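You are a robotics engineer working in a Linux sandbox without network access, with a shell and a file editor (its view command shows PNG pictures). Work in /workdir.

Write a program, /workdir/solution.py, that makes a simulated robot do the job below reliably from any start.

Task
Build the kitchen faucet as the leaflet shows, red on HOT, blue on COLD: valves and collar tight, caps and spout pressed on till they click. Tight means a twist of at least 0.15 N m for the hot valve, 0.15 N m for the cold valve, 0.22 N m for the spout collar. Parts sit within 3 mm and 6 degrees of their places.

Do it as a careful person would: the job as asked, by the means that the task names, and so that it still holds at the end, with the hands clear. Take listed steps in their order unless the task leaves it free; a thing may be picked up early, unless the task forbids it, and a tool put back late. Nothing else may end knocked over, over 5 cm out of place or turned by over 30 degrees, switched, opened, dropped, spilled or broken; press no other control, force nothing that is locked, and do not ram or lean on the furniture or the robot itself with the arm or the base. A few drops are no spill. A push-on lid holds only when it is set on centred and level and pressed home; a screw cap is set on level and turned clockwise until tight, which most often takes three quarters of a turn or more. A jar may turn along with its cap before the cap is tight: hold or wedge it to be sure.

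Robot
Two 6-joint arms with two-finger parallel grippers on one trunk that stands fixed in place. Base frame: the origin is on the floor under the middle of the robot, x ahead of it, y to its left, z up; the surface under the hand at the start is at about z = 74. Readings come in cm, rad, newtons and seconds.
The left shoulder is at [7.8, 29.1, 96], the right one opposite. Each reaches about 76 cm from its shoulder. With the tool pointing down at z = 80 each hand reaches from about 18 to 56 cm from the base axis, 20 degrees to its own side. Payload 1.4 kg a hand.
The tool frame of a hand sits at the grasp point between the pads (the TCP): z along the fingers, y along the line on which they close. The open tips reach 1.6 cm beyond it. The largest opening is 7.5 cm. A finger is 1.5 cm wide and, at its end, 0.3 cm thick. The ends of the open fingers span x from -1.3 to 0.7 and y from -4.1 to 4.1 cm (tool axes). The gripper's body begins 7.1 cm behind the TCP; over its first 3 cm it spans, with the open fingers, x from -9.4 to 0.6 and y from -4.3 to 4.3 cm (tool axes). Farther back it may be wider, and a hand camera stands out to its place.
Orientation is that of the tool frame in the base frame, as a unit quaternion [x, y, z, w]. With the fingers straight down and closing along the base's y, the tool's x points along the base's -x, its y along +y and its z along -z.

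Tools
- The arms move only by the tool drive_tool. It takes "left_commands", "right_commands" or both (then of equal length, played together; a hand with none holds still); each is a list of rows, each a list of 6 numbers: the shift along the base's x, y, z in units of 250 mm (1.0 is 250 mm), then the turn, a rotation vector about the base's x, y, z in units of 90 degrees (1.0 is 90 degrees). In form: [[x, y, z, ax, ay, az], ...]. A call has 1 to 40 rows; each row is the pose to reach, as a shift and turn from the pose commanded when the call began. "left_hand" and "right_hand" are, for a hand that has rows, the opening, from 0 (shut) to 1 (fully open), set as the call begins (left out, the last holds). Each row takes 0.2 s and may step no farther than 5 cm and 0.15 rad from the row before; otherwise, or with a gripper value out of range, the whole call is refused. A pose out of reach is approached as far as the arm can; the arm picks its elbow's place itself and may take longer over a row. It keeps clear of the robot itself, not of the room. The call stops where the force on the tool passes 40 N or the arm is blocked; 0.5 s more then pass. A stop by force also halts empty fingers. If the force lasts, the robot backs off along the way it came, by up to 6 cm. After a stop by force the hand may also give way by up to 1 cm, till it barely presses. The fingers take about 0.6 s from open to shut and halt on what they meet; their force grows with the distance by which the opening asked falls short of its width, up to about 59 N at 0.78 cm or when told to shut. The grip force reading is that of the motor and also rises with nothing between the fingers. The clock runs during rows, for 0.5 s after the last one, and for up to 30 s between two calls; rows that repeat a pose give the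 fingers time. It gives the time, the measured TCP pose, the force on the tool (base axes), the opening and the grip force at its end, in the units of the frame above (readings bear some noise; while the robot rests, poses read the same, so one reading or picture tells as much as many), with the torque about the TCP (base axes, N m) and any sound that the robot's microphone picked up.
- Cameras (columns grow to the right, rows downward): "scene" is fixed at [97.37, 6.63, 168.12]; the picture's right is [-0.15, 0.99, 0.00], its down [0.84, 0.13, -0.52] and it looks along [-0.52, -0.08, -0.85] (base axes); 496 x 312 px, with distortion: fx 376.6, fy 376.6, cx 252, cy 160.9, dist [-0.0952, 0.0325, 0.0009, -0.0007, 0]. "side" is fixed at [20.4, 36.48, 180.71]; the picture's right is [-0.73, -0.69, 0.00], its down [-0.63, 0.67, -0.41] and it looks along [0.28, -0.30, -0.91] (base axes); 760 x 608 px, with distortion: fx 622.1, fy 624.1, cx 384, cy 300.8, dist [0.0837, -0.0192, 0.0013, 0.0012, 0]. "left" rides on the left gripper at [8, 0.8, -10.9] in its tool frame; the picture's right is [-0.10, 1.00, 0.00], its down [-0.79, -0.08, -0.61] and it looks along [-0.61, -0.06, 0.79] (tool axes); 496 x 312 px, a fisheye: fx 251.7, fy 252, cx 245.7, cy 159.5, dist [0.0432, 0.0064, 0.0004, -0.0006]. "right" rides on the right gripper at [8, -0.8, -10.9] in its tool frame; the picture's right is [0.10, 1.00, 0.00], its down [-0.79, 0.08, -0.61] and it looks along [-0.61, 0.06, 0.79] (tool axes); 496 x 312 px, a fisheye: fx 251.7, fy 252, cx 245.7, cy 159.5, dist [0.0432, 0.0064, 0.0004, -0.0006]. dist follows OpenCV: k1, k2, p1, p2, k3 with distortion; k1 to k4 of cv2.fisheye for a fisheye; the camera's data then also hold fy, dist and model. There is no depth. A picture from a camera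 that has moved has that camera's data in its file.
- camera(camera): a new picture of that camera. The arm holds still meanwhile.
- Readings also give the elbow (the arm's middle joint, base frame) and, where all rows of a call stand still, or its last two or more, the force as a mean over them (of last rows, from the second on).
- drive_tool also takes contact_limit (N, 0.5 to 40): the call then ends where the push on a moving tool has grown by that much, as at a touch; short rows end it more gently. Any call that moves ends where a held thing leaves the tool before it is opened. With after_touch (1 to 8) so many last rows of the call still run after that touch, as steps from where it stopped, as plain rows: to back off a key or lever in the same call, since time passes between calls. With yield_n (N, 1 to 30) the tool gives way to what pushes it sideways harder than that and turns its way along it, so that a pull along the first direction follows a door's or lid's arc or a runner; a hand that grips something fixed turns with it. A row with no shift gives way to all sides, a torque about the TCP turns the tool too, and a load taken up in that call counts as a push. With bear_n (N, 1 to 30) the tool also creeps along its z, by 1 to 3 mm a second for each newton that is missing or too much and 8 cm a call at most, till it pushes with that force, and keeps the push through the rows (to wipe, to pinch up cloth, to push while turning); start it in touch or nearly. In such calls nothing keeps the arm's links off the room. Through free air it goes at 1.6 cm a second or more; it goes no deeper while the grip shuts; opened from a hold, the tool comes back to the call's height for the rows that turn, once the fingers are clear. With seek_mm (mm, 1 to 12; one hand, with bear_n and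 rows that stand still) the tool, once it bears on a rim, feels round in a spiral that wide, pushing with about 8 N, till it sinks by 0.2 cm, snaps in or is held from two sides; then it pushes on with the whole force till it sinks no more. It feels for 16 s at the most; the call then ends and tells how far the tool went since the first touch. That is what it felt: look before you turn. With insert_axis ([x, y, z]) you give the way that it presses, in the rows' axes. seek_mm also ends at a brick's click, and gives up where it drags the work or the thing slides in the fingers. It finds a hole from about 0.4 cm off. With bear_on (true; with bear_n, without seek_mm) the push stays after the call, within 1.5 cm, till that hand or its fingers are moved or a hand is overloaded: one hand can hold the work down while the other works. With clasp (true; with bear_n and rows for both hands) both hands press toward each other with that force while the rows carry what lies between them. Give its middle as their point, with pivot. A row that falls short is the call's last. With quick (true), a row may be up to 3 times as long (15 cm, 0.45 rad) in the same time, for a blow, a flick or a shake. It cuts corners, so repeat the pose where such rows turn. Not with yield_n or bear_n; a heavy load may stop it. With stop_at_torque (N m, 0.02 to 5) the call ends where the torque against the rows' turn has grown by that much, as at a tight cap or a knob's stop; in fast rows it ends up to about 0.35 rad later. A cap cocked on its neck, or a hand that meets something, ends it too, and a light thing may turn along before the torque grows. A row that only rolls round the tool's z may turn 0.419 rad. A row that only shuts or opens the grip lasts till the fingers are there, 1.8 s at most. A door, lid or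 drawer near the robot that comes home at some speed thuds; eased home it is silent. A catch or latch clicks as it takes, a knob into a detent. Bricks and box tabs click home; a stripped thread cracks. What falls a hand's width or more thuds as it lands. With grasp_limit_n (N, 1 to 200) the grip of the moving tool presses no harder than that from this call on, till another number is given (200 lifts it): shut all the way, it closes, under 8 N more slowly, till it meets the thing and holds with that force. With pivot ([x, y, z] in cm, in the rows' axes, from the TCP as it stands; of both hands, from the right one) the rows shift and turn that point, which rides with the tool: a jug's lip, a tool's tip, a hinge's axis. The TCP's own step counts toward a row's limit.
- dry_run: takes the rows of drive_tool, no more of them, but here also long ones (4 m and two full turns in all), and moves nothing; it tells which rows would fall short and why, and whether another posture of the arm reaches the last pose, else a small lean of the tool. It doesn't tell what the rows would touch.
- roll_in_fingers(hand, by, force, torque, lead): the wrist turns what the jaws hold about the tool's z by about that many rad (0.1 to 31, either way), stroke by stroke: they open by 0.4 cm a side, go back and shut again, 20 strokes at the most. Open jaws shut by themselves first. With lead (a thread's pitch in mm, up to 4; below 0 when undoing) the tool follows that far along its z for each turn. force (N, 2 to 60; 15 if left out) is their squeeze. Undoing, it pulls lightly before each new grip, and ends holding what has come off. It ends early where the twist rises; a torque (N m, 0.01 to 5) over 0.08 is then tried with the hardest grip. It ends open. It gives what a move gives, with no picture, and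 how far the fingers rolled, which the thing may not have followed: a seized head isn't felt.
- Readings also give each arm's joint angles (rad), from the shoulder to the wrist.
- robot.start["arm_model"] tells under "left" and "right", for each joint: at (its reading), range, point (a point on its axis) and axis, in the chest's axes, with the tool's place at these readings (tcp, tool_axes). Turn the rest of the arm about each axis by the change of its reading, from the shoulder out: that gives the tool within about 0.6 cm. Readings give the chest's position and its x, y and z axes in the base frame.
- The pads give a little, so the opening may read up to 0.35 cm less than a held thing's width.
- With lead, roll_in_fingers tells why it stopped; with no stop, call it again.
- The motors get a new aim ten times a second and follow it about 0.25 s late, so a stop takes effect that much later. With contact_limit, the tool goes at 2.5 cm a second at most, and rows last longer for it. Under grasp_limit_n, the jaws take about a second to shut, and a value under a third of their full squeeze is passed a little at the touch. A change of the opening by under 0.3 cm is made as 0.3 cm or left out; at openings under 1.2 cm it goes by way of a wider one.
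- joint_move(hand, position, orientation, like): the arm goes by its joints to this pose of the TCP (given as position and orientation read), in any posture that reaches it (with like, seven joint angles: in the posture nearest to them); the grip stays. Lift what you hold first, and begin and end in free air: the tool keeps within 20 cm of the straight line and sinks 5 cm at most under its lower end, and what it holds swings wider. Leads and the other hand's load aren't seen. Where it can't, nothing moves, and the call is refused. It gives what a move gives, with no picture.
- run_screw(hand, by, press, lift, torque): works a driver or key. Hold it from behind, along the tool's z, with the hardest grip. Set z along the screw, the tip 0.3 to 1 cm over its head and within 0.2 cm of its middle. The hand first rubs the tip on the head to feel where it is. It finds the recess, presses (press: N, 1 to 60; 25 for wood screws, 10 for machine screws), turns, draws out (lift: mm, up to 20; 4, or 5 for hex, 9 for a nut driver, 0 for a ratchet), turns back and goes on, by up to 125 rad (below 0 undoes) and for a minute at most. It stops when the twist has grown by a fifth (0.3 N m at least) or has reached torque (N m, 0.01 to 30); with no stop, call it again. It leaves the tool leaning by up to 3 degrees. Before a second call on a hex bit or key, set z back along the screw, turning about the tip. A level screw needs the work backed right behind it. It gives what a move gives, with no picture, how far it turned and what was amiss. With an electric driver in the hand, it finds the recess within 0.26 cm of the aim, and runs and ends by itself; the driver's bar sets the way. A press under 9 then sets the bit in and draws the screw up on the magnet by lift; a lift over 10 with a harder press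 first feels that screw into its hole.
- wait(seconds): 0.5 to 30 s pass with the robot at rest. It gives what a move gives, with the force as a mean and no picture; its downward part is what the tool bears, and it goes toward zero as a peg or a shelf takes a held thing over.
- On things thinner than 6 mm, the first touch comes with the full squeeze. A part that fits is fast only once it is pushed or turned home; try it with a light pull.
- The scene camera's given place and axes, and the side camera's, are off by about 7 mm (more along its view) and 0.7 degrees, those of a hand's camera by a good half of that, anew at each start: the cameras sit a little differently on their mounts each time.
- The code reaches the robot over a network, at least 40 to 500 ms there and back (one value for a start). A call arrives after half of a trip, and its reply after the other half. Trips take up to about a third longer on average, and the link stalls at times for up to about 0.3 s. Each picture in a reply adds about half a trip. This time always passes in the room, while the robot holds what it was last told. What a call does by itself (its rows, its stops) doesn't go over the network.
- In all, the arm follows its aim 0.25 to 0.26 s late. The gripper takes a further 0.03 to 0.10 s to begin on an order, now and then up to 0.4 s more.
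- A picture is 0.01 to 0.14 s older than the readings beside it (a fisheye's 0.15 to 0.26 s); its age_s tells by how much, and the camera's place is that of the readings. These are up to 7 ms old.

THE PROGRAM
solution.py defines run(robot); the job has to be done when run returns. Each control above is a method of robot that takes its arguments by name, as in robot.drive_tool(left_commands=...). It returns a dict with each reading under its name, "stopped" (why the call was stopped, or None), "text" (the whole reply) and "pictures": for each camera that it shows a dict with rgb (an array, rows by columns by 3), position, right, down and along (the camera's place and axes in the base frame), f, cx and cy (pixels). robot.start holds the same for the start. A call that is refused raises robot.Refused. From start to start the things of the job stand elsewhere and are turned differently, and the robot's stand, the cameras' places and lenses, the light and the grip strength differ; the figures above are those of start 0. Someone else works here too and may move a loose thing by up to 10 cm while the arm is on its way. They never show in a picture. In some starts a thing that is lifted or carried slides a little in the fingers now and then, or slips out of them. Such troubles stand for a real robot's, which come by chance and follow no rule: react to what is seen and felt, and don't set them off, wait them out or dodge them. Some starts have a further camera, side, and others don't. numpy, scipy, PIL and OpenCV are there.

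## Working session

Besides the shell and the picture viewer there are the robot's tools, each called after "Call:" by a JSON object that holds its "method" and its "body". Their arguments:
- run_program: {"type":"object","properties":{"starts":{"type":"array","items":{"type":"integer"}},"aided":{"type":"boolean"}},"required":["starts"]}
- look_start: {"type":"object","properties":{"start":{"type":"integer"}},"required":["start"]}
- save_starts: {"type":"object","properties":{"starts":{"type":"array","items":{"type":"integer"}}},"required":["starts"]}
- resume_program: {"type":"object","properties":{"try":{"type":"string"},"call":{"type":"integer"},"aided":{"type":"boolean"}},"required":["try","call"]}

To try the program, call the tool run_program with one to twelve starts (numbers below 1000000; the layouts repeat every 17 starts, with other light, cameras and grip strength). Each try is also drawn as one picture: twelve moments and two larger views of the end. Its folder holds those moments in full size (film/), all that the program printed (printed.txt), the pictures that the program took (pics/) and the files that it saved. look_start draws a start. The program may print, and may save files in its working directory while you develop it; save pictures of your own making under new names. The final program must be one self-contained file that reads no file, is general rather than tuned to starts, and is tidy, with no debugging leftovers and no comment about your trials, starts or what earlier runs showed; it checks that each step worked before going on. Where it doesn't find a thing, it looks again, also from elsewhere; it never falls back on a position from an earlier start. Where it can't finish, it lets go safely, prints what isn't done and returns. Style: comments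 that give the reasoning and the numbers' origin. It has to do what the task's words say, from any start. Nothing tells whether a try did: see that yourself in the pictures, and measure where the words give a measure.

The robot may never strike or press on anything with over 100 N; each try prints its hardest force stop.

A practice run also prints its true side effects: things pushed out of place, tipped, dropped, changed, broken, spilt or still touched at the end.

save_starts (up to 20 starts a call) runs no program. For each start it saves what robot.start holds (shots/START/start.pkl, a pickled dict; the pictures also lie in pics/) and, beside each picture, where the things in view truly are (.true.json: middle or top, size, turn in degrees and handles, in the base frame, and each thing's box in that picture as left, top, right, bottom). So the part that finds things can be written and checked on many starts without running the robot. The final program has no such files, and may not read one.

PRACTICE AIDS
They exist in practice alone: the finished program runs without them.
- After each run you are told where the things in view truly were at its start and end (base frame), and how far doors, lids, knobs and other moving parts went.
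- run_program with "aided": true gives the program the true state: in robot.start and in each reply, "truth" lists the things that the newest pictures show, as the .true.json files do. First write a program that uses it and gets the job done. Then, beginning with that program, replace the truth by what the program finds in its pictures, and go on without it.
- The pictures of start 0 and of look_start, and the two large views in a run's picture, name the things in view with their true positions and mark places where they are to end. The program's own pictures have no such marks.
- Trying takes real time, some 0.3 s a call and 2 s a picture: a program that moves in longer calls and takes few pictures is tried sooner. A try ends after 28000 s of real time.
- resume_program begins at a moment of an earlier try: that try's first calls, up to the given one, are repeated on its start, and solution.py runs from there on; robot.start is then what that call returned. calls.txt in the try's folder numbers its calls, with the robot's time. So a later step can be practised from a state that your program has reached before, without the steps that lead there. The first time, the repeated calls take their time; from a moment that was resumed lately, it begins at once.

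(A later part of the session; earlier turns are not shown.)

```bash
cd /workdir; cat src/65_grips.py src/50_faucet.py src/40_see.py
```

```text
# ------------------------------------------------------------------ ways to hold the parts

PAD = np.array([0.05, 0.0, 0.7])     # the point between the pads that is brought onto a part
TILT_STEP = math.radians(7.5)
TILTS = TILT_STEP * np.arange(-24, 24)


class Grip:
    """A place on a part for the pads, which close along its y on that width. Only a grip that
    builds is steady enough to put the part in; the others serve to move it on the table."""

    def __init__(self, place, width, cost=0.0, builds=True):
        self.place, self.width, self.cost, self.builds = place, width, cost, builds
        self.opening = min(width + 2.0, FULL_OPENING)
        self.tools = place @ pointing(0, TILTS) @ shift(*-PAD)


class Handling:
    """A kind's outline as an obstacle, its grips, and how many turns of it are alike to the hand."""

    def __init__(self, kind, grips, alike=24, solids=None):
        radii, heights = np.hypot(*kind.body[:, :2].T), kind.body[:, 2]
        self.kind, self.grips = kind, grips
        self.solids = solids or [drum(np.eye(4), radii.max() + 0.1, 0, heights.max() + 0.1)]
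        self.spins = spin(Z, np.arange(alike) * 2 * math.pi / alike)
        self.points = kind.body[np.unique(np.round(kind.body / 0.5), axis=0, return_index=True)[1]]
        # Let go at under half the lean at which it would topple, a standing part rocks back.
        self.lean = min(0.45 * math.atan2(radii[heights < 0.2].max(), heights.mean()), 3 * TILT_STEP)
        # A tilt is barred where the shut hand would meet a thicker piece of the part first.
        self.barred = {grip: np.array([Fingers(grip.width + 0.3, tool).contains(self.points).any()
                                       for tool in grip.tools]) for grip in grips}

    def clear_way(self, tool):
        """How far a hand at this pose, in the part's frame, has to draw back to be clear of the part."""
        x, y, z = carry(inverse(tool), self.points).T
        return np.clip(TIP + 2.0 - z[(np.abs(y) < 4.5) & (x > -6) & (x < 2)].min(), 4.0, 9.0)


def end_to_end(length, cost):
    return Grip(shift(z=length / 2) @ spin(X, math.pi / 2), length, cost, builds=False)


def on_arc(angle, turn):
    """A grip on the spout's arc, angle from its top toward the outlet. The farther it is from
    the foot, the more the push that seats the spout twists it in the fingers."""
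    lever = ARC_RADIUS * (1 + math.sin(angle))
    return Grip(shift(-lever, 0, ARC_HEIGHT + ARC_RADIUS * math.cos(angle)) @ spin(Z, turn), 1.8, (lever / 9) ** 2)


def valve_handling(kind):
    return Handling(kind, [Grip(shift(z=5.1), 0.7), Grip(shift(z=1.55), 2.9, 0.7, builds=False), end_to_end(6.7, 2.5)],
                    solids=[drum(np.eye(4), 1.5, 0, 3.7), drum(np.eye(4), 0.7, 3.7, 6.7)])


HANDLING = {each.kind: each for each in [
    Handling(WASHER, [Grip(shift(z=2.25), 0.54), Grip(shift(z=0.5), 1.84, 1.0, builds=False)]),
    valve_handling(HOT_VALVE), valve_handling(COLD_VALVE),
    Handling(SHROUD, [Grip(shift(z=2.3), 4.2)]),
    Handling(HANDLE, [Grip(shift(z=0.8), 6.0), Grip(shift(z=0.8) @ spin(Z, math.pi / 4), 4.9, 1.5, builds=False)], alike=4),
    Handling(HOT_CAP, [Grip(shift(z=1.05), 1.94)]), Handling(COLD_CAP, [Grip(shift(z=1.05), 1.94)]),
    Handling(SEAL, [Grip(shift(z=0.5), 3.4)]),
    Handling(COLLAR, [Grip(shift(z=3.3), 3.3), end_to_end(4.8, 1.5)]),
    Handling(SPOUT, [on_arc(angle, 0) for angle in (-0.6, -0.15, 0.35, 0.8)] + [on_arc(-0.6, math.pi)]
             + [Grip(shift(z=6.5) @ spin(Z, turn), 1.8, 1.5) for turn in (-math.pi / 2, math.pi / 2)], alike=1,
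             solids=[drum(np.eye(4), 1.1, 0, 13), block(shift(-ARC_RADIUS), 6.4, 0.9, 13, 17.1),
                     drum(shift(-2 * ARC_RADIUS), 1.1, 8.7, 13)])]}


def solids_of(things):
    return [solid for thing in things for solid in placed(thing.pose, HANDLING[thing.shape].solids)]


def upright(pose):
    return abs(pose[2, 2]) > 0.8


# ------------------------------------------------------------------ choosing a way

class Move:
    """A part's way from one place to the next: the tool's poses where it takes it and lets go,
    and the pose in which it then rests, which is None if that is its place in the faucet."""

    def __init__(self, cost=np.inf, arm=None, grip=None, pick=None, put=None, rest=None):
        self.cost, self.arm, self.grip, self.pick, self.put, self.rest = cost, arm, grip, pick, put, rest


class Planner:
    """Finds the next move that brings a part nearer to its goal.

    Where no grip suits both its place and the goal, the part is set down on the way: standing
    if that can be done, else lying but better turned. solids[arm] is what an arm must keep
    clear of, and shunned are tool poses at which something went wrong before."""

    RESTAGING = 1.5      # the cost of setting a part down and taking it anew

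    def __init__(self, kind, scene, solids, shunned):
        self.kind, self.handling, self.scene, self.solids, self.shunned = kind, HANDLING[kind], scene, solids, shunned
        self.ways = [(arm, grip) for arm in solids for grip in self.handling.grips]

    def reaches(self, arm, grip, pose, wanted, askews=(0.0,), lift=3.0, on_ground=True):
        """For each wanted tilt of the grip: the least cost of having the hand on a part at this
        pose, and the tool's pose for it. A lying part may be taken askew; it swivels as the fingers shut."""
        tools = pose @ self.handling.spins[:, None] @ grip.tools
        pads = carry(tools, [PAD])[..., 0, :]
        askew = np.reshape(askews, (-1, 1, 1))
        tools = shift(*np.moveaxis(pads, -1, 0)) @ spin(Z, askew) @ shift(*np.moveaxis(-pads, -1, 0)) @ tools
        costs = 3 * askew ** 2 + 4 * tools[..., 2, 1] ** 2
        able = wanted & (tools[..., 2, 2] < -0.35) & (np.abs(tools[..., 2, 1]) < 0.6)
        able[able] = arm.room(tools[able]) > 0.04
        some = tools[able]
        if on_ground:       # the fingertips stay 2 mm over it, so the pads may have to go higher on the part
            tips = carry(some, hand_shape(arm.side, grip.opening)[0][:, :3])
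            rise = np.maximum((self.scene.ground(tips) + 0.2 - tips[..., 2]).max(-1, initial=0), 0)
            tools[able] = some = raised(some, rise)
            costs[able] += np.where(rise < 1.0, 3 * rise ** 2, np.inf)
        way = np.array([some, backed(some, 2.5), backed(some, 5.0), raised(some, lift)])
        costs[able] += np.array([1, 0.5, 0.3, 0.3]) @ strain(arm, way, grip.opening, self.solids[arm])
        costs[able] += 0.15 * solve_joints(arm.side, some)[0][:, 5] ** 2      # other things alike, the wrist stays straight
        for bad in self.shunned:
            costs[able] += 3 * np.exp(-(angle_between(bad, some) / 0.4) ** 2 - ((place_of(some) - place_of(bad)) ** 2).sum(1) / 9)
        if len(askews) > 1:
            able &= costs < 12
            local = inverse(tools[able]) @ pose
            able[able] = ~np.any([Fingers(grip.opening - 0.4, shift(z=-back)).contains(carry(local, self.handling.points)).any(-1)
                                  for back in (0, 1.5, 3)], axis=0)
        costs = np.where(able, costs, np.inf).reshape(-1, len(TILTS))
        best = costs.argmin(0), np.arange(len(TILTS))
        return costs[best], tools.reshape(-1, len(TILTS), 4, 4)[best]

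    def builds(self, goal, lift):
        """For each arm, grip and tilt, the move's end that puts the part in at the goal."""
        ends = {}
        for arm, grip in self.ways:
            costs, tools = self.reaches(arm, grip, goal, ~self.handling.barred[grip] & grip.builds, lift=lift, on_ground=False)
            # With the fingers nearly upright the push goes straight through the grip.
            ends[arm, grip] = [Move(cost + 2 * (tilt - 0.15) ** 2, put=tool) for cost, tilt, tool in zip(costs, TILTS, tools)]
        return ends

    def best(self, pose, ends, askews=(0.0,)):
        """The cheapest move that begins with the part at this pose and has one of these ends."""
        moves = [Move()]
        for arm, grip in self.ways:
            onward = np.array([end.cost for end in ends[arm, grip]])
            costs, tools = self.reaches(arm, grip, pose, np.isfinite(onward), askews)
            k = np.argmin(costs + onward)
            end = ends[arm, grip][k]
            moves.append(Move(costs[k] + onward[k] + grip.cost, arm, grip, tools[k], end.put, end.rest))
        return min(moves, key=lambda move: move.cost)

    def widened(self, ends, rests, keep=True):
        """The ends that leave the part at one of the rests for a further move, and the given ones if kept."""
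        wider = {way: [move if keep else Move() for move in moves] for way, moves in ends.items()}
        for rest in rests:
            onward = self.best(rest, ends).cost + self.RESTAGING
            most = int((self.handling.lean if upright(rest) else 3 * TILT_STEP) / TILT_STEP + 0.1)
            for arm, grip in self.ways if onward < 20 else []:
                free = ~self.handling.barred[grip]
                costs, tools = self.reaches(arm, grip, rest, free)
                # Held at a neighbouring tilt, the part is let go leaning and drops into its rest.
                for k, lean in itertools.product(np.flatnonzero(costs < 20), range(-most, most + 1)):
                    held, cost = (k + lean) % len(TILTS), onward + costs[k] + 0.4 * lean ** 2
                    if free[held] and cost < wider[arm, grip][held].cost:
                        wider[arm, grip][held] = Move(cost, put=tools[k], rest=rest)
        return wider

    def plan(self, pose, goal, lift, spots, for_later=False):
        """The first move of the best way to the goal; for later, that one has to end on the table."""
        askews = (0.0,) if upright(pose) else np.radians([0, 15, -15, 30, -30])
        standing = [shift(*spot) for spot in spots if self.kind is not SPOUT]
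        lying = [shift(*spot) @ spin(Z, yaw) @ rest for spot in spots[:4] for yaw in np.arange(8) * math.pi / 4
                 for rest in self.kind.rests if not upright(rest)]
        ends = self.builds(goal, lift)
        if for_later:
            return self.best(pose, self.widened(ends, standing, keep=False), askews)
        for rests, good_enough in (([], 2.5), (standing, 7.0), (lying, np.inf)):
            ends = self.widened(ends, rests)
            move = self.best(pose, ends, askews)
            if move.cost < good_enough:
                break
        return move


def free_spots(scene, solids, count=9):
    """Places on the table, well apart, that have room round them and are handy for an arm or both."""
    places = carry(scene.faucet.pose, [(x, y, TABLE) for x in np.arange(-22, 20, 1.5) for y in np.arange(-42, 43, 1.5)])
    room = np.min([solid.gap(places + 1.0 * UP) for solid in solids], axis=0)
    spans = np.linalg.norm(places[:, None, :2] - [arm_base(side)[:2] for side in SIDES.values()], axis=-1)
    worth = np.minimum(room, 8) - 0.15 * np.abs(spans.min(1) - 34) - 0.1 * np.maximum(spans.max(1) - 45, 0).clip(0, 15)
    worth[(room < 4) | (places[:, 0] < 22)] = -np.inf
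    spots = []
    while len(spots) < count and worth.max() > -np.inf:
        spots.append(places[worth.argmax()])
        worth[np.linalg.norm(places - spots[-1], axis=1) < 7] = -np.inf
    return spots


# ------------------------------------------------------------------ the faucet's base

# Sizes (cm) were measured in pictures. The faucet's frame lies on the floor under its middle,
# with x pointing away from the robot, so heights in it are those of the base frame.
BLOCK_TOP, DECK_TOP, SEAT_TOP, POST_TOP = 77.05, 78.4, 80.3, 80.6
SEAT_Y = 10.15
BLOCK = Prism([(5, 15), (-5, 15), (-5, -15), (5, -15)], 74.35, BLOCK_TOP, WOOD)
DECK = block(np.eye(4), 3.0, 13.0, BLOCK_TOP, DECK_TOP)
SEAT = [(1.56, DECK_TOP, BRASS), (1.61, SEAT_TOP, BRASS), (1.04, SEAT_TOP, BORE), (1.04, DECK_TOP)]
POST = [(0.89, DECK_TOP, BRASS), (0.89, POST_TOP - 0.17, BRASS), (0.72, POST_TOP, BRASS), (0.58, POST_TOP, BORE), (0, POST_TOP)]
PIPES = [Lathe(SEAT, shift(y=SEAT_Y)), Lathe(SEAT, shift(y=-SEAT_Y)), Lathe(POST)]
# Seen from above: a frame of wood round the pale deck, two brass seats, and the table round it.
FAUCET_PATTERN = np.concatenate([
    patch(4.75, 14.75, 77.0, WOOD, 1.0, hole=(3.25, 13.25)), patch(2.0, 7.5, 78.5, PALE, 0.5),
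    patch(2.0, 7.5, 78.5, WOOD, -0.5), patch(8.0, 18.0, 77.0, WOOD, -0.7, hole=(6.5, 16.5))]
    + [patch(1.25, 1.25, 80.0, BRASS, 0.4, at=(0, y)) for y in (SEAT_Y, -SEAT_Y)])
FAUCET = Shape([BLOCK, DECK] + PIPES, (0, 0, DECK_TOP), 22.0)


def spot_faucet(pictures):
    """Where each picture, taken as its camera's place was read, shows the faucet: (picture, pose).

    The cameras are off by some centimetres each, so the pictures first vote for a region."""
    yaws = np.radians(np.arange(-24, 25, 3))
    views = [Overview([picture], (10, -50), (85, 50), cell=0.5) for picture in pictures]
    scores = np.array([[view.match(FAUCET_PATTERN, yaw) for yaw in yaws] for view in views])
    votes = sum(cv2.dilate(np.maximum(score, 0) ** 2, np.ones((15, 15))) for score in scores.max(1))
    votes = cv2.GaussianBlur(votes, (0, 0), 4)
    grid = views[0].grid
    near = np.linalg.norm(grid - grid.reshape(-1, 2)[votes.argmax()], axis=-1) < 6
    found = []
    for picture, score in zip(pictures, scores * near):
        k, i, j = np.unravel_index(score.argmax(), score.shape)
        if score[k, i, j] > 0.7:
            found.append((picture, shift(*grid[i, j]) @ spin(Z, yaws[k])))
    return found


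def find_fingertips(arm, pictures):
    """Where the camera sees the middle between the open fingertips, in its own frame."""
    blend = copy.copy(pictures[0])
    blend.rgb = np.median([picture.rgb for picture in pictures], axis=0)   # a calm background
    blend.plain, blend.own_hand = np.full_like(blend.plain, 255), []
    hand = Thing(Shape([Fingers(FULL_OPENING)], (0, 0, 0), 7.0), blend.tool)
    fit = Fit(hand, blend, blend.pose @ shift(z=11.0), spread_of((0.25, 0.25, 0.45), 0.008))
    if fit.support > 0.6:
        arm.fingertips = carry(inverse(blend.pose) @ fit.pose, [0, 0, TIP])


def calibrate(faucet):
    """Find the arms' set-up errors, and where the faucet stands, so that all its fits agree."""
    fits, middle = faucet.fits, shift(*faucet.shape.middle)
    arms = list(dict.fromkeys(fit.picture.arm for fit in fits))
    by_arm = [np.array([fit.picture.arm is arm for fit in fits]) for arm in arms]
    tools = np.array([fit.picture.read_tool for fit in fits])
    seen = np.array([inverse(fit.picture.pose) @ fit.pose @ middle for fit in fits])
    scale = np.linalg.inv(np.linalg.cholesky([fit.doubt for fit in fits]))

    def stand(values):
        return faucet.pose @ shift(*values[-3:-1]) @ spin(Z, values[-1])

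    def misfits(values):
        found, expected = np.zeros_like(seen), stand(values) @ middle
        for arm, mine, errors in zip(arms, by_arm, values[:-3].reshape(len(arms), -1)):
            arm.errors = errors * ERROR_SPREAD
            found[mine] = arm.to_true(tools[mine]) @ arm.mount @ seen[mine]
        return np.einsum("nij,nj->ni", scale, np.c_[place_of(found) - place_of(expected), rotvec_between(expected, found)])

    def residuals(values):
        rows = (misfits(values) * weights).ravel()
        tips = [(carry(arm.mount, arm.fingertips) - [0, 0, TIP]) / 0.03 for arm in arms if arm.fingertips is not None]
        return np.concatenate([rows, values[:-3], values[-3:] / 10] + tips)

    values = np.concatenate([arm.errors / ERROR_SPREAD for arm in arms] + [np.zeros(3)])
    weights = np.ones((len(fits), 1))
    for _ in range(4):      # a fit that went astray loses its say, round by round
        values = least_squares(residuals, values, ftol=1e-3).x
        misfit = (misfits(values) ** 2).mean(1, keepdims=True)
        weights = 1 / (1 + misfit / max(3.0, np.median(misfit)))
    faucet.pose = stand(values)
    return np.sqrt(misfit[:, 0])


# ------------------------------------------------------------------ pictures

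CAMERA_PITCH = math.radians(37.6)    # the hand cameras look this far off the fingers' direction
TOP, WOOD, BRASS, RED, BLUE, BLACK, PALE = range(7)     # materials; PALE is chrome, paper or wall


def ramp(x, low, high):
    return np.clip((x - low) / (high - low), 0, 1)


def sample(image, pixels):
    """The image's values at these pixels; 0 outside of it. Bytes stand for shares from 0 to 1."""
    shape = pixels.shape[:-1] + image.shape[2:]
    if not pixels.size:
        return np.zeros(shape, np.float32)
    grid = pixels.astype(np.float32).reshape(-1, pixels.shape[-2], 2)
    values = cv2.remap(image, grid[..., 0], grid[..., 1], cv2.INTER_LINEAR).reshape(shape)
    return values / np.float32(255) if image.dtype == np.uint8 else values


class Picture:
    """A picture of a hand camera, with where that camera was."""

    def __init__(self, arm, data):
        self.arm, self.opening, self.read_tool = arm, arm.width, arm.read_pose()
        self.rgb = np.asarray(data["rgb"])
        self.focal, self.middle = np.array([data["f"], data["fy"]]), np.array([data["cx"], data["cy"]])
        self.lens = np.asarray(data["dist"], float)
        self.reckon()

    @property
    def smooth(self):
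        return cv2.GaussianBlur(self.rgb.astype(np.float32), (0, 0), 0.6)

    def reckon(self):
        """Work out the camera's pose from the arm's readings; play is how good that is (cm)."""
        self.put(self.arm.to_true(self.read_tool) @ self.arm.mount, 0.12)
        self.free, self.plain = self.hand_masks()

    def put(self, pose, play):
        self.pose, self.play, self.tool = pose, play, pose @ inverse(self.arm.mount)
        self.own_hand = [Fingers(self.opening, self.tool)]

    def project(self, points):
        """Pixels of points, by OpenCV's fisheye model."""
        local = (points - place_of(self.pose)) @ self.pose[:3, :3]
        off_axis = np.hypot(local[..., 0], local[..., 1]) + 1e-9
        angle = np.arctan2(off_axis, local[..., 2])
        bent = angle * np.polyval(np.r_[self.lens[::-1], 1.0], np.minimum(angle, 1.4) ** 2)
        return self.middle + self.focal * local[..., :2] * (bent / off_axis)[..., None]

    def hand_masks(self):
        """Two masks: 0 where the hand's own fingers and body are, and 0 where their edges are."""
        free, plain = np.full((2,) + self.rgb.shape[:2], 255, np.uint8)
        body = [(FINGER_NEAR_EDGE, y, -6.0) for y in np.linspace(-7, 7, 8)] + [(6, 7, -9), (6, -7, -9)]
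        outlines = [np.round(self.project(carry(self.tool, piece))).astype(np.int32)
                    for piece in [body] + Fingers(self.opening).outlines]
        for outline in outlines:
            cv2.fillPoly(free, [outline], 0.0)
        cv2.polylines(cv2.fillPoly(plain, outlines[:1], 0.0), outlines, False, 0.0)
        return [cv2.erode(mask, np.ones((size, size)), borderValue=0) for mask, size in ((free, 5), (plain, 3))]

    def materials(self):
        """How much each pixel looks like each material.

        Ratios of the colour channels don't change in shadows, and taken against those of the
        blue table they don't change with the camera's colour cast either."""
        logs = np.log(self.smooth + 4)
        warm = logs[..., 0] - logs[..., 2]
        green = logs[..., 1] - (logs[..., 0] + logs[..., 2]) / 2
        light = logs.mean(2)
        seen = self.free > 0
        table = seen & (warm < np.percentile(warm[seen], 3) + 0.15)
        warm, green, light = (c - np.median(c[table]) for c in (warm, green, light))
        coloured = ramp(warm, 0.5, 0.9)
        brass = ramp(green, 0.1, 0.25) * coloured
        red = ramp(-green, 0.2, 0.45) * ramp(warm, 0.3, 0.7)
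        blue = ramp(-warm, 0.25, 0.55)
        black = ramp(-light, 0.6, 1.1) * (1 - np.maximum(coloured, blue))
        top = (1 - ramp(np.abs(warm), 0.1, 0.25)) * (1 - black) * (1 - ramp(light, 0.35, 0.6))
        wood = coloured * (1 - np.maximum(brass, red))
        pale = ramp(1 - top - black - blue - cv2.dilate(coloured, np.ones((3, 3))), 0, 1) * ramp(light, -0.5, -0.1)
        return (255 * np.dstack([top, wood, brass, red, blue, black, pale])).astype(np.uint8)


def viewpoint(arm, target, azimuth, slant, away):
    """Tool poses whose camera sees target from that side, slant off the vertical and away cm off.

    The target comes into the picture's upper part, which the fingers leave free."""
    tool = pointing(azimuth, slant - CAMERA_PITCH + 0.38)
    camera = target - away * pointing(azimuth, slant)[..., :3, 2]
    return shift(*np.moveaxis(camera - place_of(tool @ arm.mount), -1, 0)) @ tool
```

```bash
cd /workdir; cut -c1-300 runs/023_start1/log.txt
```

```text
[80 151s]    search pic 38 for ['cold valve'] near None {} found [('cold valve', 0.91, [31.4, 25.5, 75.5])] truth [('cold valve', [32.4, 23.8, 75.3], 90)]
[80 151s] survey 38 faucet [0.5  2.48] True missing [] cpu 47
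[80 151s] loose [('hot valve', 1.23), ('seal', 1.19), ('handle', 1.17), ('cold cap', 1.14), ('spout', 1.05), ('hot cap', 1.04), ('washer', 1.03), ('handle', 0.99), ('shroud', 0.98), ('collar', 0.86), ('washer', 0.76), ('shroud', 0.72), ('cold valve', 0.91)]
[80 151s]    next_move hot valve right grip 0 cost 2.6 tilt 38>52 from [40.39  0.94 75.44] rest (array([ 27.97, -19.49,  74.  ]), np.True_)
[80 151s]    next_move handle right grip 0 cost 1.0 tilt 22>23 from [ 38.93 -10.72  74.85] rest None
[80 151s]    next_move cold cap left grip 0 cost 3.1 tilt 0>0 from [41.49 20.5  74.74] rest (array([35.94,  3.4 , 74.  ]), np.True_)
[80 151s]    next_move seal right grip 0 cost 10.8 tilt 8>8 from [ 53.34 -14.37  74.06] rest None
[80 151s]    next_move seal right grip 0 cost 7.4 tilt 0>0 from [ 53.34 -14.37  74.06] rest (array([34.78, -4.16, 74.  ]), np.True_)
[80 151s]    next_move seal right grip 0 cost 7.4 tilt 0>0 from [ 53.34 -14.37  74.06] rest (array([34.78, -4.16, 74.  ]), np.True_)
[84 173s]    inspect pic 40 1.26 0.75/115 0.80/98 moved [ 0.09  0.01 -0.08] err [ 0.07 -0.02 -0.22] tilt 0/0 true [52.1, -17.0, 74.2] yaw 128.0
[84 173s]    next_move seal right grip 0 cost 7.7 tilt 0>0 from [ 53.43 -14.36  73.98] rest (array([34.78, -4.16, 74.  ]), np.True_)
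[92 184s]    sink 1.20 2.5 74.70/0 74.56/1 74.22/1 74.01/1 73.90/2 73.84/5 
[95 189s]    take pic 41 0.75/114 0.80/98 0.78/91 width 2.83 force 0.7 hold [ 0.14 -0.    1.74]
[104 203s]    sink 2.00 3.0 74.88/1 74.67/0 74.33/0 74.24/0 74.05/2 74.01/4 74.00/8 foot [-14.56  -6.02]
[108 207s]    set_down ok
[108 207s] STEP hot washer
[108 207s]    next_move washer left grip 0 cost 0.6 tilt 38>37 from [67.85 33.07 75.46] rest None
[113 218s]    inspect pic 43 1.11 0.65/86 0.61/87 moved [-0.02 -0.11  0.03] err [-0.22 -0.1   0.1 ] tilt 0/0 true [68.9, 29.7, 75.4] yaw -19.0
[113 218s]    next_move washer left grip 0 cost 0.6 tilt 37>37 from [67.82 32.96 75.5 ] rest None
[121 230s]    take pic 44 0.64/86 0.61/87 0.64/91 width 0.45 force 53.3 hold [1.38 0.   2.43]
[125 238s]    measure pic 46 d 0.16 off [0.03 0.08] z 82.60 hold [ 1.24 -0.    2.49] ['0.61/89 0.54/49', '0.61/89 0.54/49'] err [0.05 0.03 0.1 ] tilt 1/1 true [48.5, 10.2, 83.9] yaw -47.0
[128 240s]    measure pic 48 d 0.13 off [0.04 0.12] z 81.05 hold [1.25 0.1  2.43] ['0.53/88 0.45/48'] err [ 0.05 -0.04  0.25] tilt 0/0 true [48.5, 10.3, 82.2] yaw -46.0
[136 249s]    sink 1.32 4.0 80.89/-1 80.65/-0 80.51/2 80.30/-0 80.09/0 79.86/1 79.59/0 foot [-0.06 10.2 ]
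[142 254s]    check pic 50 True rating 0.50 ['0.27/32 0.36/18', '0.30/33 0.27/20', '0.23/92 0.26/60'] off [-0.    0.01  0.02] err [-0.   -0.04  0.02] tilt 0/0 true [48.5, 10.2, 80.2] yaw -47.0
[142 254s] STEP cold washer
[142 254s]    next_move washer right grip 0 cost 0.2 tilt 23>23 from [33.99 18.58 75.5 ] rest None
[149 267s]    inspect SETBACK the washer isn't where it was
[149 267s] >> Setback: the washer isn't where it was
[160 286s]    search pic 58 for ['washer'] near [33.99 18.58 75.5 ] {'reach': np.float64(11.577973383805949)} found [('washer', 0.87, [23.6, 16.5, 75.4])] truth [('jumper washer', [24.1, 15.2, 75.4], 0), ('jumper washer', [48.5, 10.2, 80.2], 0)]
[160 286s] STEP cold washer
[160 286s]    next_move washer right grip 0 cost 0.0 tilt 15>15 from [23.6  16.49 75.38] rest None
[166 303s]    inspect pic 60 0.95 0.47/88 0.65/63 moved [0.27 0.76 0.16] err [-0.04  0.68  0.14] tilt 0/0 true [24.1, 15.2, 75.4] yaw -168.0
[166 303s]    next_move washer right grip 0 cost 0.1 tilt 15>15 from [23.87 17.25 75.54] rest None
[172 318s]    take pic 61 0.62/66 0.47/88 0.67/87 width 0.49 force 53.0 hold [0.69 0.   2.96]
[176 326s]    measure pic 63 d 0.37 off [-0.17 -0.19] z 82.75 hold [ 0.74 -0.03  2.6 ] ['0.56/84 0.52/47', '0.60/93 0.52/47'] err [0.13 0.08 0.15] tilt 0/1 true [48.2, -10.4, 84.0] yaw 150.0
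[179 328s]    measure pic 65 d 0.13 off [ 0.03 -0.07] z 81.15 hold [0.74 0.01 2.49] ['0.37/87 0.53/45'] err [ 0.13 -0.02  0.15] tilt 0/1 true [48.4, -10.2, 82.4] yaw 150.0
[187 337s]    sink 1.14 4.0 80.83/0 80.66/0 80.61/2 80.36/1 80.18/1 79.75/0 79.65/-1 foot [ -0.03 -10.02]
[193 342s]    check pic 67 True rating 0.66 ['0.38/44 0.42/19', '0.39/43 0.39/21', '0.27/78 0.35/61'] off [-0.02 -0.    0.05] err [-0.03  0.04  0.05] tilt 0/0 true [48.5, -10.2, 80.2] yaw 150.0
[193 342s] STEP hot valve
[193 342s]    next_move hot valve right grip 0 cost 2.6 tilt 38>52 from [40.39  0.94 75.44] rest (array([ 27.97, -19.49,  74.  ]), np.True_)
[198 354s]    inspect pic 69 1.14 0.55/151 0.62/130 moved [ 0.24  0.26 -0.04] err [0.19 0.3  0.1 ] tilt 90/90 true [39.9, -1.2, 75.3] yaw -71.0
[198 354s]    next_move hot valve right grip 0 cost 2.9 tilt 38>52 from [40.63  1.21 75.4 ] rest (array([ 27.97, -19.49,  74.  ]), np.True_)
[206 370s]    take pic 70 0.54/151 0.62/130 0.57/148 width 0.7 force 53.2 hold [-4.    0.01  3.79]
[215 387s]    sink 2.00 3.0 74.65/0 74.53/0 74.38/-0 74.24/-1 74.16/1 74.13/3 foot [-21.93 -20.87]
[219 391s]    set_down ok
[219 391s]    next_move hot valve left grip 0 cost 0.1 tilt 23>23 from [ 28.03 -19.39  77.3 ] rest None
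[227 414s]    inspect SETBACK the hot valve isn't where it was
[227 414s] >> Setback: the hot valve isn't where it was
[234 429s]    search pic 76 for ['hot valve'] near [ 28.03 -19.39  77.3 ] {'reach': np.float64(13.280243893371345)} found [('hot valve', 0.77, [28.0, -19.2, 77.3])] truth [('hot valve', [26.4, -20.8, 77.3], 0)]
[234 429s] STEP hot valve
[234 429s]    next_move hot valve left grip 0 cost 0.1 tilt 22>23 from [ 27.96 -19.2   77.31] rest None
[239 444s]    inspect pic 78 0.86 0.37/184 0.52/149 moved [ 0.17 -0.59  0.17] err [ 0.25 -0.51  0.18] tilt 0/0 true [26.4, -20.8, 77.3] yaw -99.0
[239 444s]    next_move hot valve left grip 0 cost 0.2 tilt 22>23 from [ 28.13 -19.79  77.48] rest None
[245 457s]    take pic 79 0.52/149 0.36/186 0.50/172 width 0.7 force 52.9 hold [2.11 0.   5.36]
[249 465s]    measure pic 81 d 0.25 off [-0.4   0.24] z 83.76 hold [2.01 0.03 5.15] ['0.40/172 0.43/100', '0.41/169 0.43/100'] err [ 0.07 -0.1   0.06] tilt 1/1 true [48.1, 10.5, 87.0] yaw -44.0
[252 467s]    measure pic 83 d 0.11 off [-0.1   0.15] z 82.29 hold [1.98 0.01 5.09] ['0.41/171 0.44/98'] err [ 0.01 -0.07  0.09] tilt 0/1 true [48.4, 10.4, 85.5] yaw -44.0
[269 486s]    sink 2.64 4.0 82.14/-1 81.89/-2 81.75/-1 .. 81.43/-2 81.25/-1 81.13/-1 80.89/-0 80.70/-0 80.55/-0 80.39/-0 80.10/1 80.07/6 80.05/7 foot [ 0.01 10.07]
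[275 490s]    check pic 85 True rating 0.93 ['0.52/159 0.41/116', '0.52/161 0.42/115', '0.14/171 0.11/122'] off [0.04 0.01 0.09] err [ 0.04 -0.05  0.09] tilt 0/0 true [48.5, 10.2, 83.3] yaw -45.0
[275 490s]    strokes left [0.26 1.22 3.14]
[329 622s]    holds_twist True need 0.40 [-0.01, -0.01, -0.06, 0.33, 0.69, 0.97]
[332 625s]    screw tight
[332 625s]      strokes -0.01/3/82.26/2.9 0.05/4/82.28/2.9 0.05/-1/82.34/2.87 0.01/0/82.33/2.87 0.04/0/82.31/2.55 0.04/1/82.27/2.55 0.04/-0/82.42/2.55 0.06/2/82.36/2.55 0.04/3/82.33/2.55 0.05/1/82.36/2.55 0.03/2/82.50/2.55 0.04/4/82.48/2.55 !-0.06/0/82.45/2.55
[332 625s] STEP cold valve
[332 625s]    next_move cold valve left grip 0 cost 2.0 tilt 30>60 from [31.44 25.49 75.45] rest None
[336 633s]    inspect pic 87 1.01 0.50/149 0.53/132 moved [ 0.28 -0.05 -0.06] err [-0.12 -0.09  0.1 ] tilt 90/90 true [32.4, 23.8, 75.3] yaw 109.0
[336 633s]    next_move cold valve left grip 0 cost 2.0 tilt 30>60 from [31.72 25.44 75.4 ] rest None
[342 644s]    take pic 88 0.50/149 0.53/132 0.50/177 width 0.7 force 53.6 hold [ 4.49 -0.    3.16]
[347 657s]    measure pic 90 d 0.36 off [-0.83  0.26] z 83.23 hold [ 4.75 -0.08  3.28] ['0.42/191 0.41/102', '0.42/196 0.43/100'] err [ 0.12 -0.05  0.12] tilt 3/1 true [47.7, -9.9, 86.4] yaw 134.0
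[350 659s]    measure pic 92 d 0.24 off [-0.67  0.3 ] z 81.78 hold [ 4.78 -0.25  3.21] ['0.40/192 0.38/96'] err [ 0.06 -0.02  0.08] tilt 3/0 true [47.9, -9.9, 85.0] yaw 134.0
[366 676s]    sink 2.59 4.0 82.09/-1 82.03/-1 81.87/-0 81.68/0 81.55/-1 81.21/-1 81.09/-0 80.86/-1 80.60/-1 80.33/-1 80.22/-1 80.17/1 80.08/7 foot [  0.06 -10.3 ]
[372 680s]    check pic 94 True rating 0.73 ['0.36/179 0.38/113', '0.36/179 0.39/113', '0.12/181 0.15/122'] off [ 0.   -0.02  0.18] err [0.05 0.02 0.18] tilt 1/0 true [48.5, -10.2, 83.3] yaw 136.0
[372 680s]    strokes right [0.34 1.4  2.09]
[434 821s]    holds_twist True need 0.39 [0.0, -0.05, -0.16, 0.28, 0.46, 0.68]
[437 825s]    screw tight
[437 825s]      strokes 0.03/4/82.37/2.9 0.03/0/82.13/2.94 0.06/4/82.39/2.9 0.02/4/82.20/2.9 0.04/3/82.21/2.9 0.00/1/82.28/2.9 0.04/0/82.10/2.9 0.04/4/82.23/2.9 0.18/3/82.21/2.87 !-0.16/-0/82.35/2.55
[437 825s] STEP hot shroud
[437 825s]    next_move shroud left grip 0 cost 0.0 tilt 8>8 from [35.96 42.76 76.61] rest None
[442 836s]    inspect pic 96 1.20 0.58/182 0.46/161 moved [ 0.   -0.11 -0.  ] err [-0.41  0.01  0.01] tilt 0/0 true [37.7, 40.7, 76.6] yaw 148.0
[442 836s]    next_move shroud left grip 0 cost 0.0 tilt 7>8 from [35.96 42.65 76.61] rest None
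[447 848s]    take pic 97 0.58/182 0.46/161 0.59/201 width 4.03 force 52.6 hold [ 0.5  -0.    2.92]
[451 855s]    measure pic 99 d 0.15 off [0.16 0.08] z 88.58 hold [ 0.6  -0.04  2.84] ['0.47/143 0.21/64', '0.46/142 0.26/86'] err [-0.03  0.01  0.18] tilt 0/0 true [48.7, 10.2, 91.0] yaw 105.0
[454 859s]    measure pic 101 d 0.26 off [0.32 0.04] z 82.37 hold [0.48 0.1  2.85] ['0.53/127 0.37/68'] err [ 0.18 -0.06  0.17] tilt 2/0 true [48.7, 10.2, 84.8] yaw 105.0
[457 860s]    measure pic 103 d 0.12 off [0.   0.15] z 82.11 hold [0.52 0.16 2.92] ['0.56/126 0.34/66'] err [ 0.12 -0.03  0.11] tilt 1/1 true [48.4, 10.3, 84.6] yaw 105.0
[485 890s]    sink 4.60 4.0 82.50/-2 82.45/-2 82.34/-1 .. 80.15/-0 80.02/1 79.89/3 79.43/-1 79.24/-1 78.96/-1 78.72/2 78.60/1 78.50/1 78.46/3 foot [ 0.08 10.17]
[491 895s]    check pic 105 True rating 1.15 ['0.59/195 0.35/115', '0.59/196 0.35/115', '0.14/212 0.17/87'] off [0.08 0.   0.13] err [ 0.08 -0.05  0.13] tilt 0/0 true [48.5, 10.2, 81.0] yaw 106.0
[491 895s] STEP cold shroud
[491 895s]    next_move shroud left grip 0 cost 0.4 tilt 30>30 from [39.7  29.39 76.79] rest None
[496 906s]    inspect pic 107 1.14 0.55/184 0.43/158 moved [-0.17 -0.17 -0.08] err [-0.25 -0.07  0.11] tilt 0/0 true [40.5, 27.2, 76.6] yaw -21.0
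[496 906s]    next_move shroud left grip 0 cost 0.4 tilt 30>30 from [39.53 29.21 76.71] rest None
[502 918s]    take pic 108 0.55/182 0.43/157 0.50/182 width 4.03 force 52.8 hold [ 1.34 -0.    2.58]
[506 925s]    measure pic 110 d 0.62 off [-0.75  0.04] z 88.36 hold [ 1.82 -0.19  2.52] ['0.52/94 0.35/65', '0.50/92 0.35/65'] err [0.02 0.04 0.16] tilt 2/1 true [47.8, -10.2, 90.8] yaw -63.0
[509 928s]    measure pic 112 d 0.15 off [-0.18  0.1 ] z 82.30 hold [ 1.77 -0.09  2.47] ['0.43/106 0.47/57'] err [0.05 0.01 0.3 ] tilt 1/0 true [48.3, -10.1, 84.6] yaw -62.0
[537 959s]    sink 4.60 4.0 82.50/-2 82.26/-1 82.26/-1 .. 79.62/-2 79.39/-1 79.26/-1 79.18/-1 79.03/-1 78.80/-1 78.70/-1 78.56/4 78.49/6 78.47/9 foot [ -0.02 -10.24]
[543 964s]    check pic 114 True rating 0.97 ['0.46/179 0.36/116', '0.47/178 0.37/116', '0.16/171 0.14/104'] off [-0.01  0.01  0.2 ] err [-0.    0.05  0.2 ] tilt 0/0 true [48.5, -10.2, 81.0] yaw -61.0
[543 964s] STEP hot handle
[543 964s]    next_move handle left grip 0 cost 0.3 tilt 8>8 from [28.6   1.57 75.  ] rest None
[548 974s]    inspect pic 116 1.03 0.37/243 0.43/233 moved [ 0.17 -0.08 -0.05] err [ 0.15 -0.18  0.15] tilt 0/0 true [28.1, 0.1, 74.8] yaw -65.0
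[548 974s]    next_move handle left grip 0 cost 0.4 tilt 8>8 from [28.78  1.49 74.95] rest None
[557 989s]    take pic 117 0.37/243 0.42/235 0.40/272 width 5.92 force 52.8 hold [0.29 0.   1.66]
[561 996s]    measure pic 119 d 0.32 off [ 0.04 -0.47] z 87.95 hold [0.24 0.06 1.96] ['0.32/277 0.29/86', '0.32/275 0.27/93'] err [ 0.12 -0.02 -0.05] tilt 0/1 true [48.4, 9.7, 88.8] yaw 0.0
[564 998s]    measure pic 121 d 0.10 off [ 0.04 -0.44] z 86.90 hold [0.26 0.   1.91] ['0.31/279 0.34/86'] err [ 0.12  0.   -0.1 ] tilt 0/1 true [48.4, 9.7, 87.8] yaw 0.0
[587 1023s]    sink 3.69 4.0 86.79/-0 86.70/-1 86.58/-1 .. 85.08/-1 85.03/-0 84.82/-0 84.54/-1 84.37/-1 84.14/-1 83.88/-1 83.63/-1 83.57/2 83.54/5 foot [ 0.02 10.15]
[593 1027s]    check pic 123 True rating 1.00 ['0.39/256 0.38/132', '0.39/256 0.37/131', '0.14/287 0.09/132'] off [ 0.01 -0.04 -0.02] err [-0.    0.   -0.02] tilt 1/0 true [48.5, 10.1, 84.4] yaw 0.0
[593 1027s] STEP cold handle
[593 1027s]    next_move handle right grip 0 cost 1.0 tilt 22>23 from [ 38.93 -10.72  74.85] rest None
[598 1038s]    inspect pic 125 1.13 0.46/243 0.41/236 moved [0.09 0.59 0.01] err [0.16 0.35 0.05] tilt 0/0 true [37.8, -12.5, 74.8] yaw -20.0
[598 1038s]    next_move handle right grip 0 cost 1.0 tilt 22>23 from [ 39.02 -10.13  74.85] rest None
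[603 1047s]    take pic 126 0.41/237 0.46/242 0.46/250 width 5.92 force 52.8 hold [0.61 0.   1.87]
[607 1053s]    measure pic 128 d 0.32 off [-0.46 -0.14] z 87.83 hold [0.74 0.11 2.04] ['0.39/259 0.30/112', '0.43/281 0.33/114'] err [ 0.05  0.04 -0.07] tilt 2/0 true [48.0, -10.3, 88.7] yaw 0.0
[610 1055s]    measure pic 130 d 0.09 off [-0.25 -0.11] z 86.87 hold [0.71 0.15 2.08] ['0.39/261 0.34/110'] err [ 0.15  0.05 -0.03] tilt 1/1 true [48.1, -10.3, 87.7] yaw 0.0
[633 1080s]    sink 3.64 4.0 86.74/-0 86.56/-1 86.53/-0 .. 84.99/-1 84.75/0 84.63/-0 84.34/0 84.15/0 84.06/0 83.77/-2 83.48/1 83.45/7 83.42/6 foot [  0.17 -10.13]
[639 1084s]    check pic 132 True rating 1.01 ['0.41/237 0.34/139', '0.42/237 0.35/137', '0.20/258 0.11/124'] off [ 0.06  0.01 -0.03] err [ 0.06  0.06 -0.03] tilt 0/0 true [48.5, -10.2, 84.4] yaw -1.0
[639 1084s] STEP hot cap
[639 1084s]    next_move hot cap left grip 0 cost 0.5 tilt 8>8 from [35.36 10.65 74.86] rest None
[644 1096s]    inspect pic 134 1.09 0.85/51 0.87/51 moved [ 0.12 -0.18 -0.1 ] err [ 0.06 -0.12 -0.04] tilt 0/0 true [35.3, 8.7, 74.8] yaw -102.0
[644 1096s]    next_move hot cap left grip 0 cost 0.7 tilt 7>8 from [35.49 10.46 74.76] rest None
[652 1109s]    take pic 135 0.87/51 0.85/51 0.86/54 width 1.78 force 52.8 hold [ 0.25 -0.    1.76]
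[656 1115s]    measure pic 137 d 0.17 off [-0.08 -0.21] z 88.90 hold [0.39 0.07 1.8 ] ['0.60/42 0.29/21', '0.64/43 0.26/22'] err [0.01 0.04 0.  ] tilt 1/0 true [48.4, 9.9, 89.6] yaw -99.0
[659 1118s]    measure pic 139 d 0.05 off [-0.05 -0.22] z 86.90 hold [0.41 0.11 1.8 ] ['0.55/45 0.28/21'] err [0.03 0.03 0.1 ] tilt 1/0 true [48.4, 9.9, 87.5] yaw -99.0
[670 1130s]    sink 2.04 4.0 86.79/0 86.78/-1 86.59/-0 86.28/0 86.13/1 85.98/2 85.91/1 85.69/0 85.37/3 85.32/7 85.29/7 foot [-0.04 10.13]
[671 1131s]    ! None heard: snap
[671 1131s]    sink 2.00 20 85.29/7 85.16/3 foot [-0.   10.26]
[677 1136s]    check pic 141 True rating 0.73 ['0.59/51 0.56/38', '0.66/53 0.56/38', '0.66/53 0.56/38'] off [-0.01  0.02 -0.05] err [-0.01 -0.03 -0.1 ] tilt 0/0 true [48.5, 10.2, 86.0] yaw -99.0
[677 1136s] STEP cold cap
[677 1136s]    next_move cold cap left grip 0 cost 3.1 tilt 0>0 from [41.49 20.5  74.74] rest (array([28.38,  4.56, 74.  ]), np.True_)
[682 1147s]    inspect pic 143 1.06 0.55/52 0.60/51 moved [-0.12 -0.27 -0.03] err [-0.12 -0.03 -0.09] tilt 0/0 true [41.8, 18.1, 74.8] yaw 132.0
[682 1147s]    next_move cold cap left grip 0 cost 3.2 tilt 0>0 from [41.36 20.23 74.71] rest (array([28.38,  4.56, 74.  ]), np.True_)
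[689 1159s]    take pic 144 0.59/51 0.54/52 0.61/54 width 1.82 force 52.7 hold [-0.03 -0.    1.72]
[697 1172s]    sink 2.00 3.0 74.81/0 74.65/0 74.52/0 74.31/1 74.22/5 74.18/8 foot [-20.34   2.83]
[701 1176s]    set_down ok
[701 1176s]    next_move cold cap right grip 0 cost 1.1 tilt 15>15 from [28.55  4.39 74.7 ] rest None
[706 1190s]    inspect pic 146 1.04 0.47/51 0.66/51 moved [0.21 0.51 0.11] err [0.19 0.63 0.01] tilt 0/0 true [28.2, 2.7, 74.8] yaw 57.0
[706 1190s]    next_move cold cap right grip 0 cost 1.0 tilt 15>15 from [28.76  4.9  74.81] rest None
[713 1202s]    take pic 147 0.66/51 0.47/51 0.53/51 width 1.89 force 53.1 hold [0.46 0.   1.76]
[717 1209s]    measure pic 149 d 0.06 off [0.13 0.  ] z 88.45 hold [0.48 0.04 1.75] ['0.64/48 0.24/21', '0.65/47 0.24/21'] err [ 0.03  0.05 -0.05] tilt 0/1 true [48.6, -10.2, 89.2] yaw 29.0
[720 1212s]    measure pic 151 d 0.04 off [-0.01 -0.07] z 86.90 hold [0.5  0.03 1.77] ['0.61/48 0.23/21'] err [-0.01 -0.02 -0.1 ] tilt 0/1 true [48.5, -10.2, 87.7] yaw 29.0
[731 1224s]    sink 2.01 4.0 86.76/-0 86.56/1 86.41/-0 86.17/-0 86.03/1 85.74/0 85.70/-0 85.47/-0 85.32/-1 85.27/5 foot [  0.   -10.15]
[733 1226s]    ! None heard: snap
[733 1226s]    sink 2.00 20 85.27/5 85.23/7 85.09/11 foot [ -0.09 -10.09]
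[739 1230s]    check pic 153 True rating 1.05 ['0.60/53 0.54/37', '0.63/52 0.55/37', '0.64/54 0.55/37'] off [-0.03 -0.01 -0.06] err [-0.04  0.04 -0.11] tilt 0/0 true [48.5, -10.2, 86.0] yaw 29.0
[739 1230s] STEP seal
[739 1230s]    next_move seal left grip 0 cost 1.8 tilt 15>15 from [34.73 -4.19 74.2 ] rest None
[746 1246s]    inspect SETBACK the seal isn't where it was
[746 1246s] >> Setback: the seal isn't where it was
[757 1264s]    search pic 161 for ['seal'] near [34.73 -4.19 74.2 ] {'reach': np.float64(11.652271164185825)} found [] truth [('spout seal', [52.3, -17.2, 74.2], 180)]
[757 1264s] STEP seal
[806 1356s]    search pic 185 for ['seal'] near None {'away': 30.0} found [] truth [('spout seal', [52.3, -17.2, 74.2], 180)]
[858 1475s]    ! None right hand out of reach, approached as far as the arm can: row 16 (row 16: the arm can't take that pose from this posture; short by 2.1 cm and 0.017 rad)
[867 1497s]    search pic 214 for ['seal'] near None {'away': 24.0} found [('seal', 1.23, [53.8, -14.6, 74.2])] truth [('spout seal', [52.3, -17.2, 74.2], 180)]
[867 1497s]    next_move seal right grip 0 cost 18.4 tilt 0>0 from [ 53.8  -14.55  74.2 ] rest (array([35.94,  3.4 , 74.  ]), np.True_)
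[873 1512s]    inspect SETBACK the seal isn't where it was
[873 1512s] >> Setback: the seal isn't where it was
[883 1526s]    search pic 222 for ['seal'] near [ 53.8  -14.55  74.2 ] {'reach': np.float64(11.652271164185825)} found [('seal', 1.21, [53.5, -14.7, 74.2])] truth [('spout seal', [52.3, -17.2, 74.2], 180)]
[883 1526s] STEP seal
[883 1526s]    next_move seal right grip 0 cost 4.7 tilt 8>8 from [ 53.51 -14.68  74.19] rest None
[887 1534s]    inspect pic 224 1.25 0.76/91 0.78/87 moved [ 0.01  0.19 -0.1 ] err [-0.04  0.04 -0.11] tilt 0/180 true [52.3, -17.2, 74.2] yaw 57.0
[887 1534s]    next_move seal right grip 0 cost 5.7 tilt 8>8 from [ 53.53 -14.49  74.09] rest None
[891 1542s]    approach FAILED [ 0.31 -0.11  1.26]
[892 1544s]    take SETBACK the fingers met something on their way to the seal
[892 1544s] >> Setback: the fingers met something on their way to the seal
[892 1544s] STEP seal
[892 1544s]    next_move seal right grip 0 cost 8.7 tilt 8>8 from [ 53.53 -14.49  74.09] rest None
[893 1550s]    ! stopped in row 19 (right hand): the arm was blocked; the commanded pose is now the measured one
[898 1559s]    inspect pic 227 1.23 0.71/111 0.81/100 moved [ 0.67  0.13 -0.08] err [ 0.64  0.14 -0.2 ] tilt 0/180 true [52.3, -17.2, 74.2] yaw 57.0
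[898 1559s]    next_move seal right grip 0 cost 5.2 tilt 8>8 from [ 54.2  -14.36  74.  ] rest None
[907 1575s]    sink 1.20 2.5 74.68/-1 74.54/1 74.32/1 74.17/2 74.14/6 
[910 1579s]    take pic 228 0.80/102 0.71/111 0.78/95 width 2.76 force 0.0 hold [-0.41  0.    2.15]
[911 1582s]    ! None right hand out of reach, approached as far as the arm can: row 9 (row 9: joint 4 at its end (1 is at the shoulder); short by 1.8 cm and 0.035 rad)
[912 1583s]    insert SETBACK a pose was out of reach
[912 1583s] >> Setback: a pose was out of reach
[927 1601s]    sink 2.00 3.0 75.44/0 75.39/-0 75.20/0 75.12/1 74.91/2 74.73/0 74.52/1 74.35/1 74.17/1 74.12/11 74.06/27 foot [-12.94 -16.3 ]
[931 1606s]    set_down ok
[931 1606s]    lay_aside ok
[939 1619s]    search pic 232 for ['seal'] near [ 36.73 -14.43  74.24] {'reach': np.float64(11.652271164185825)} found [] truth [('spout seal', [52.4, -17.2, 74.2], 180)]
[939 1619s] STEP seal
[939 1619s] >> Giving up: dev: too many searches
[940 1622s] >> Not done: seal, collar, spout
[940 1622s] END cpu 119 MB 255 pics 232
```

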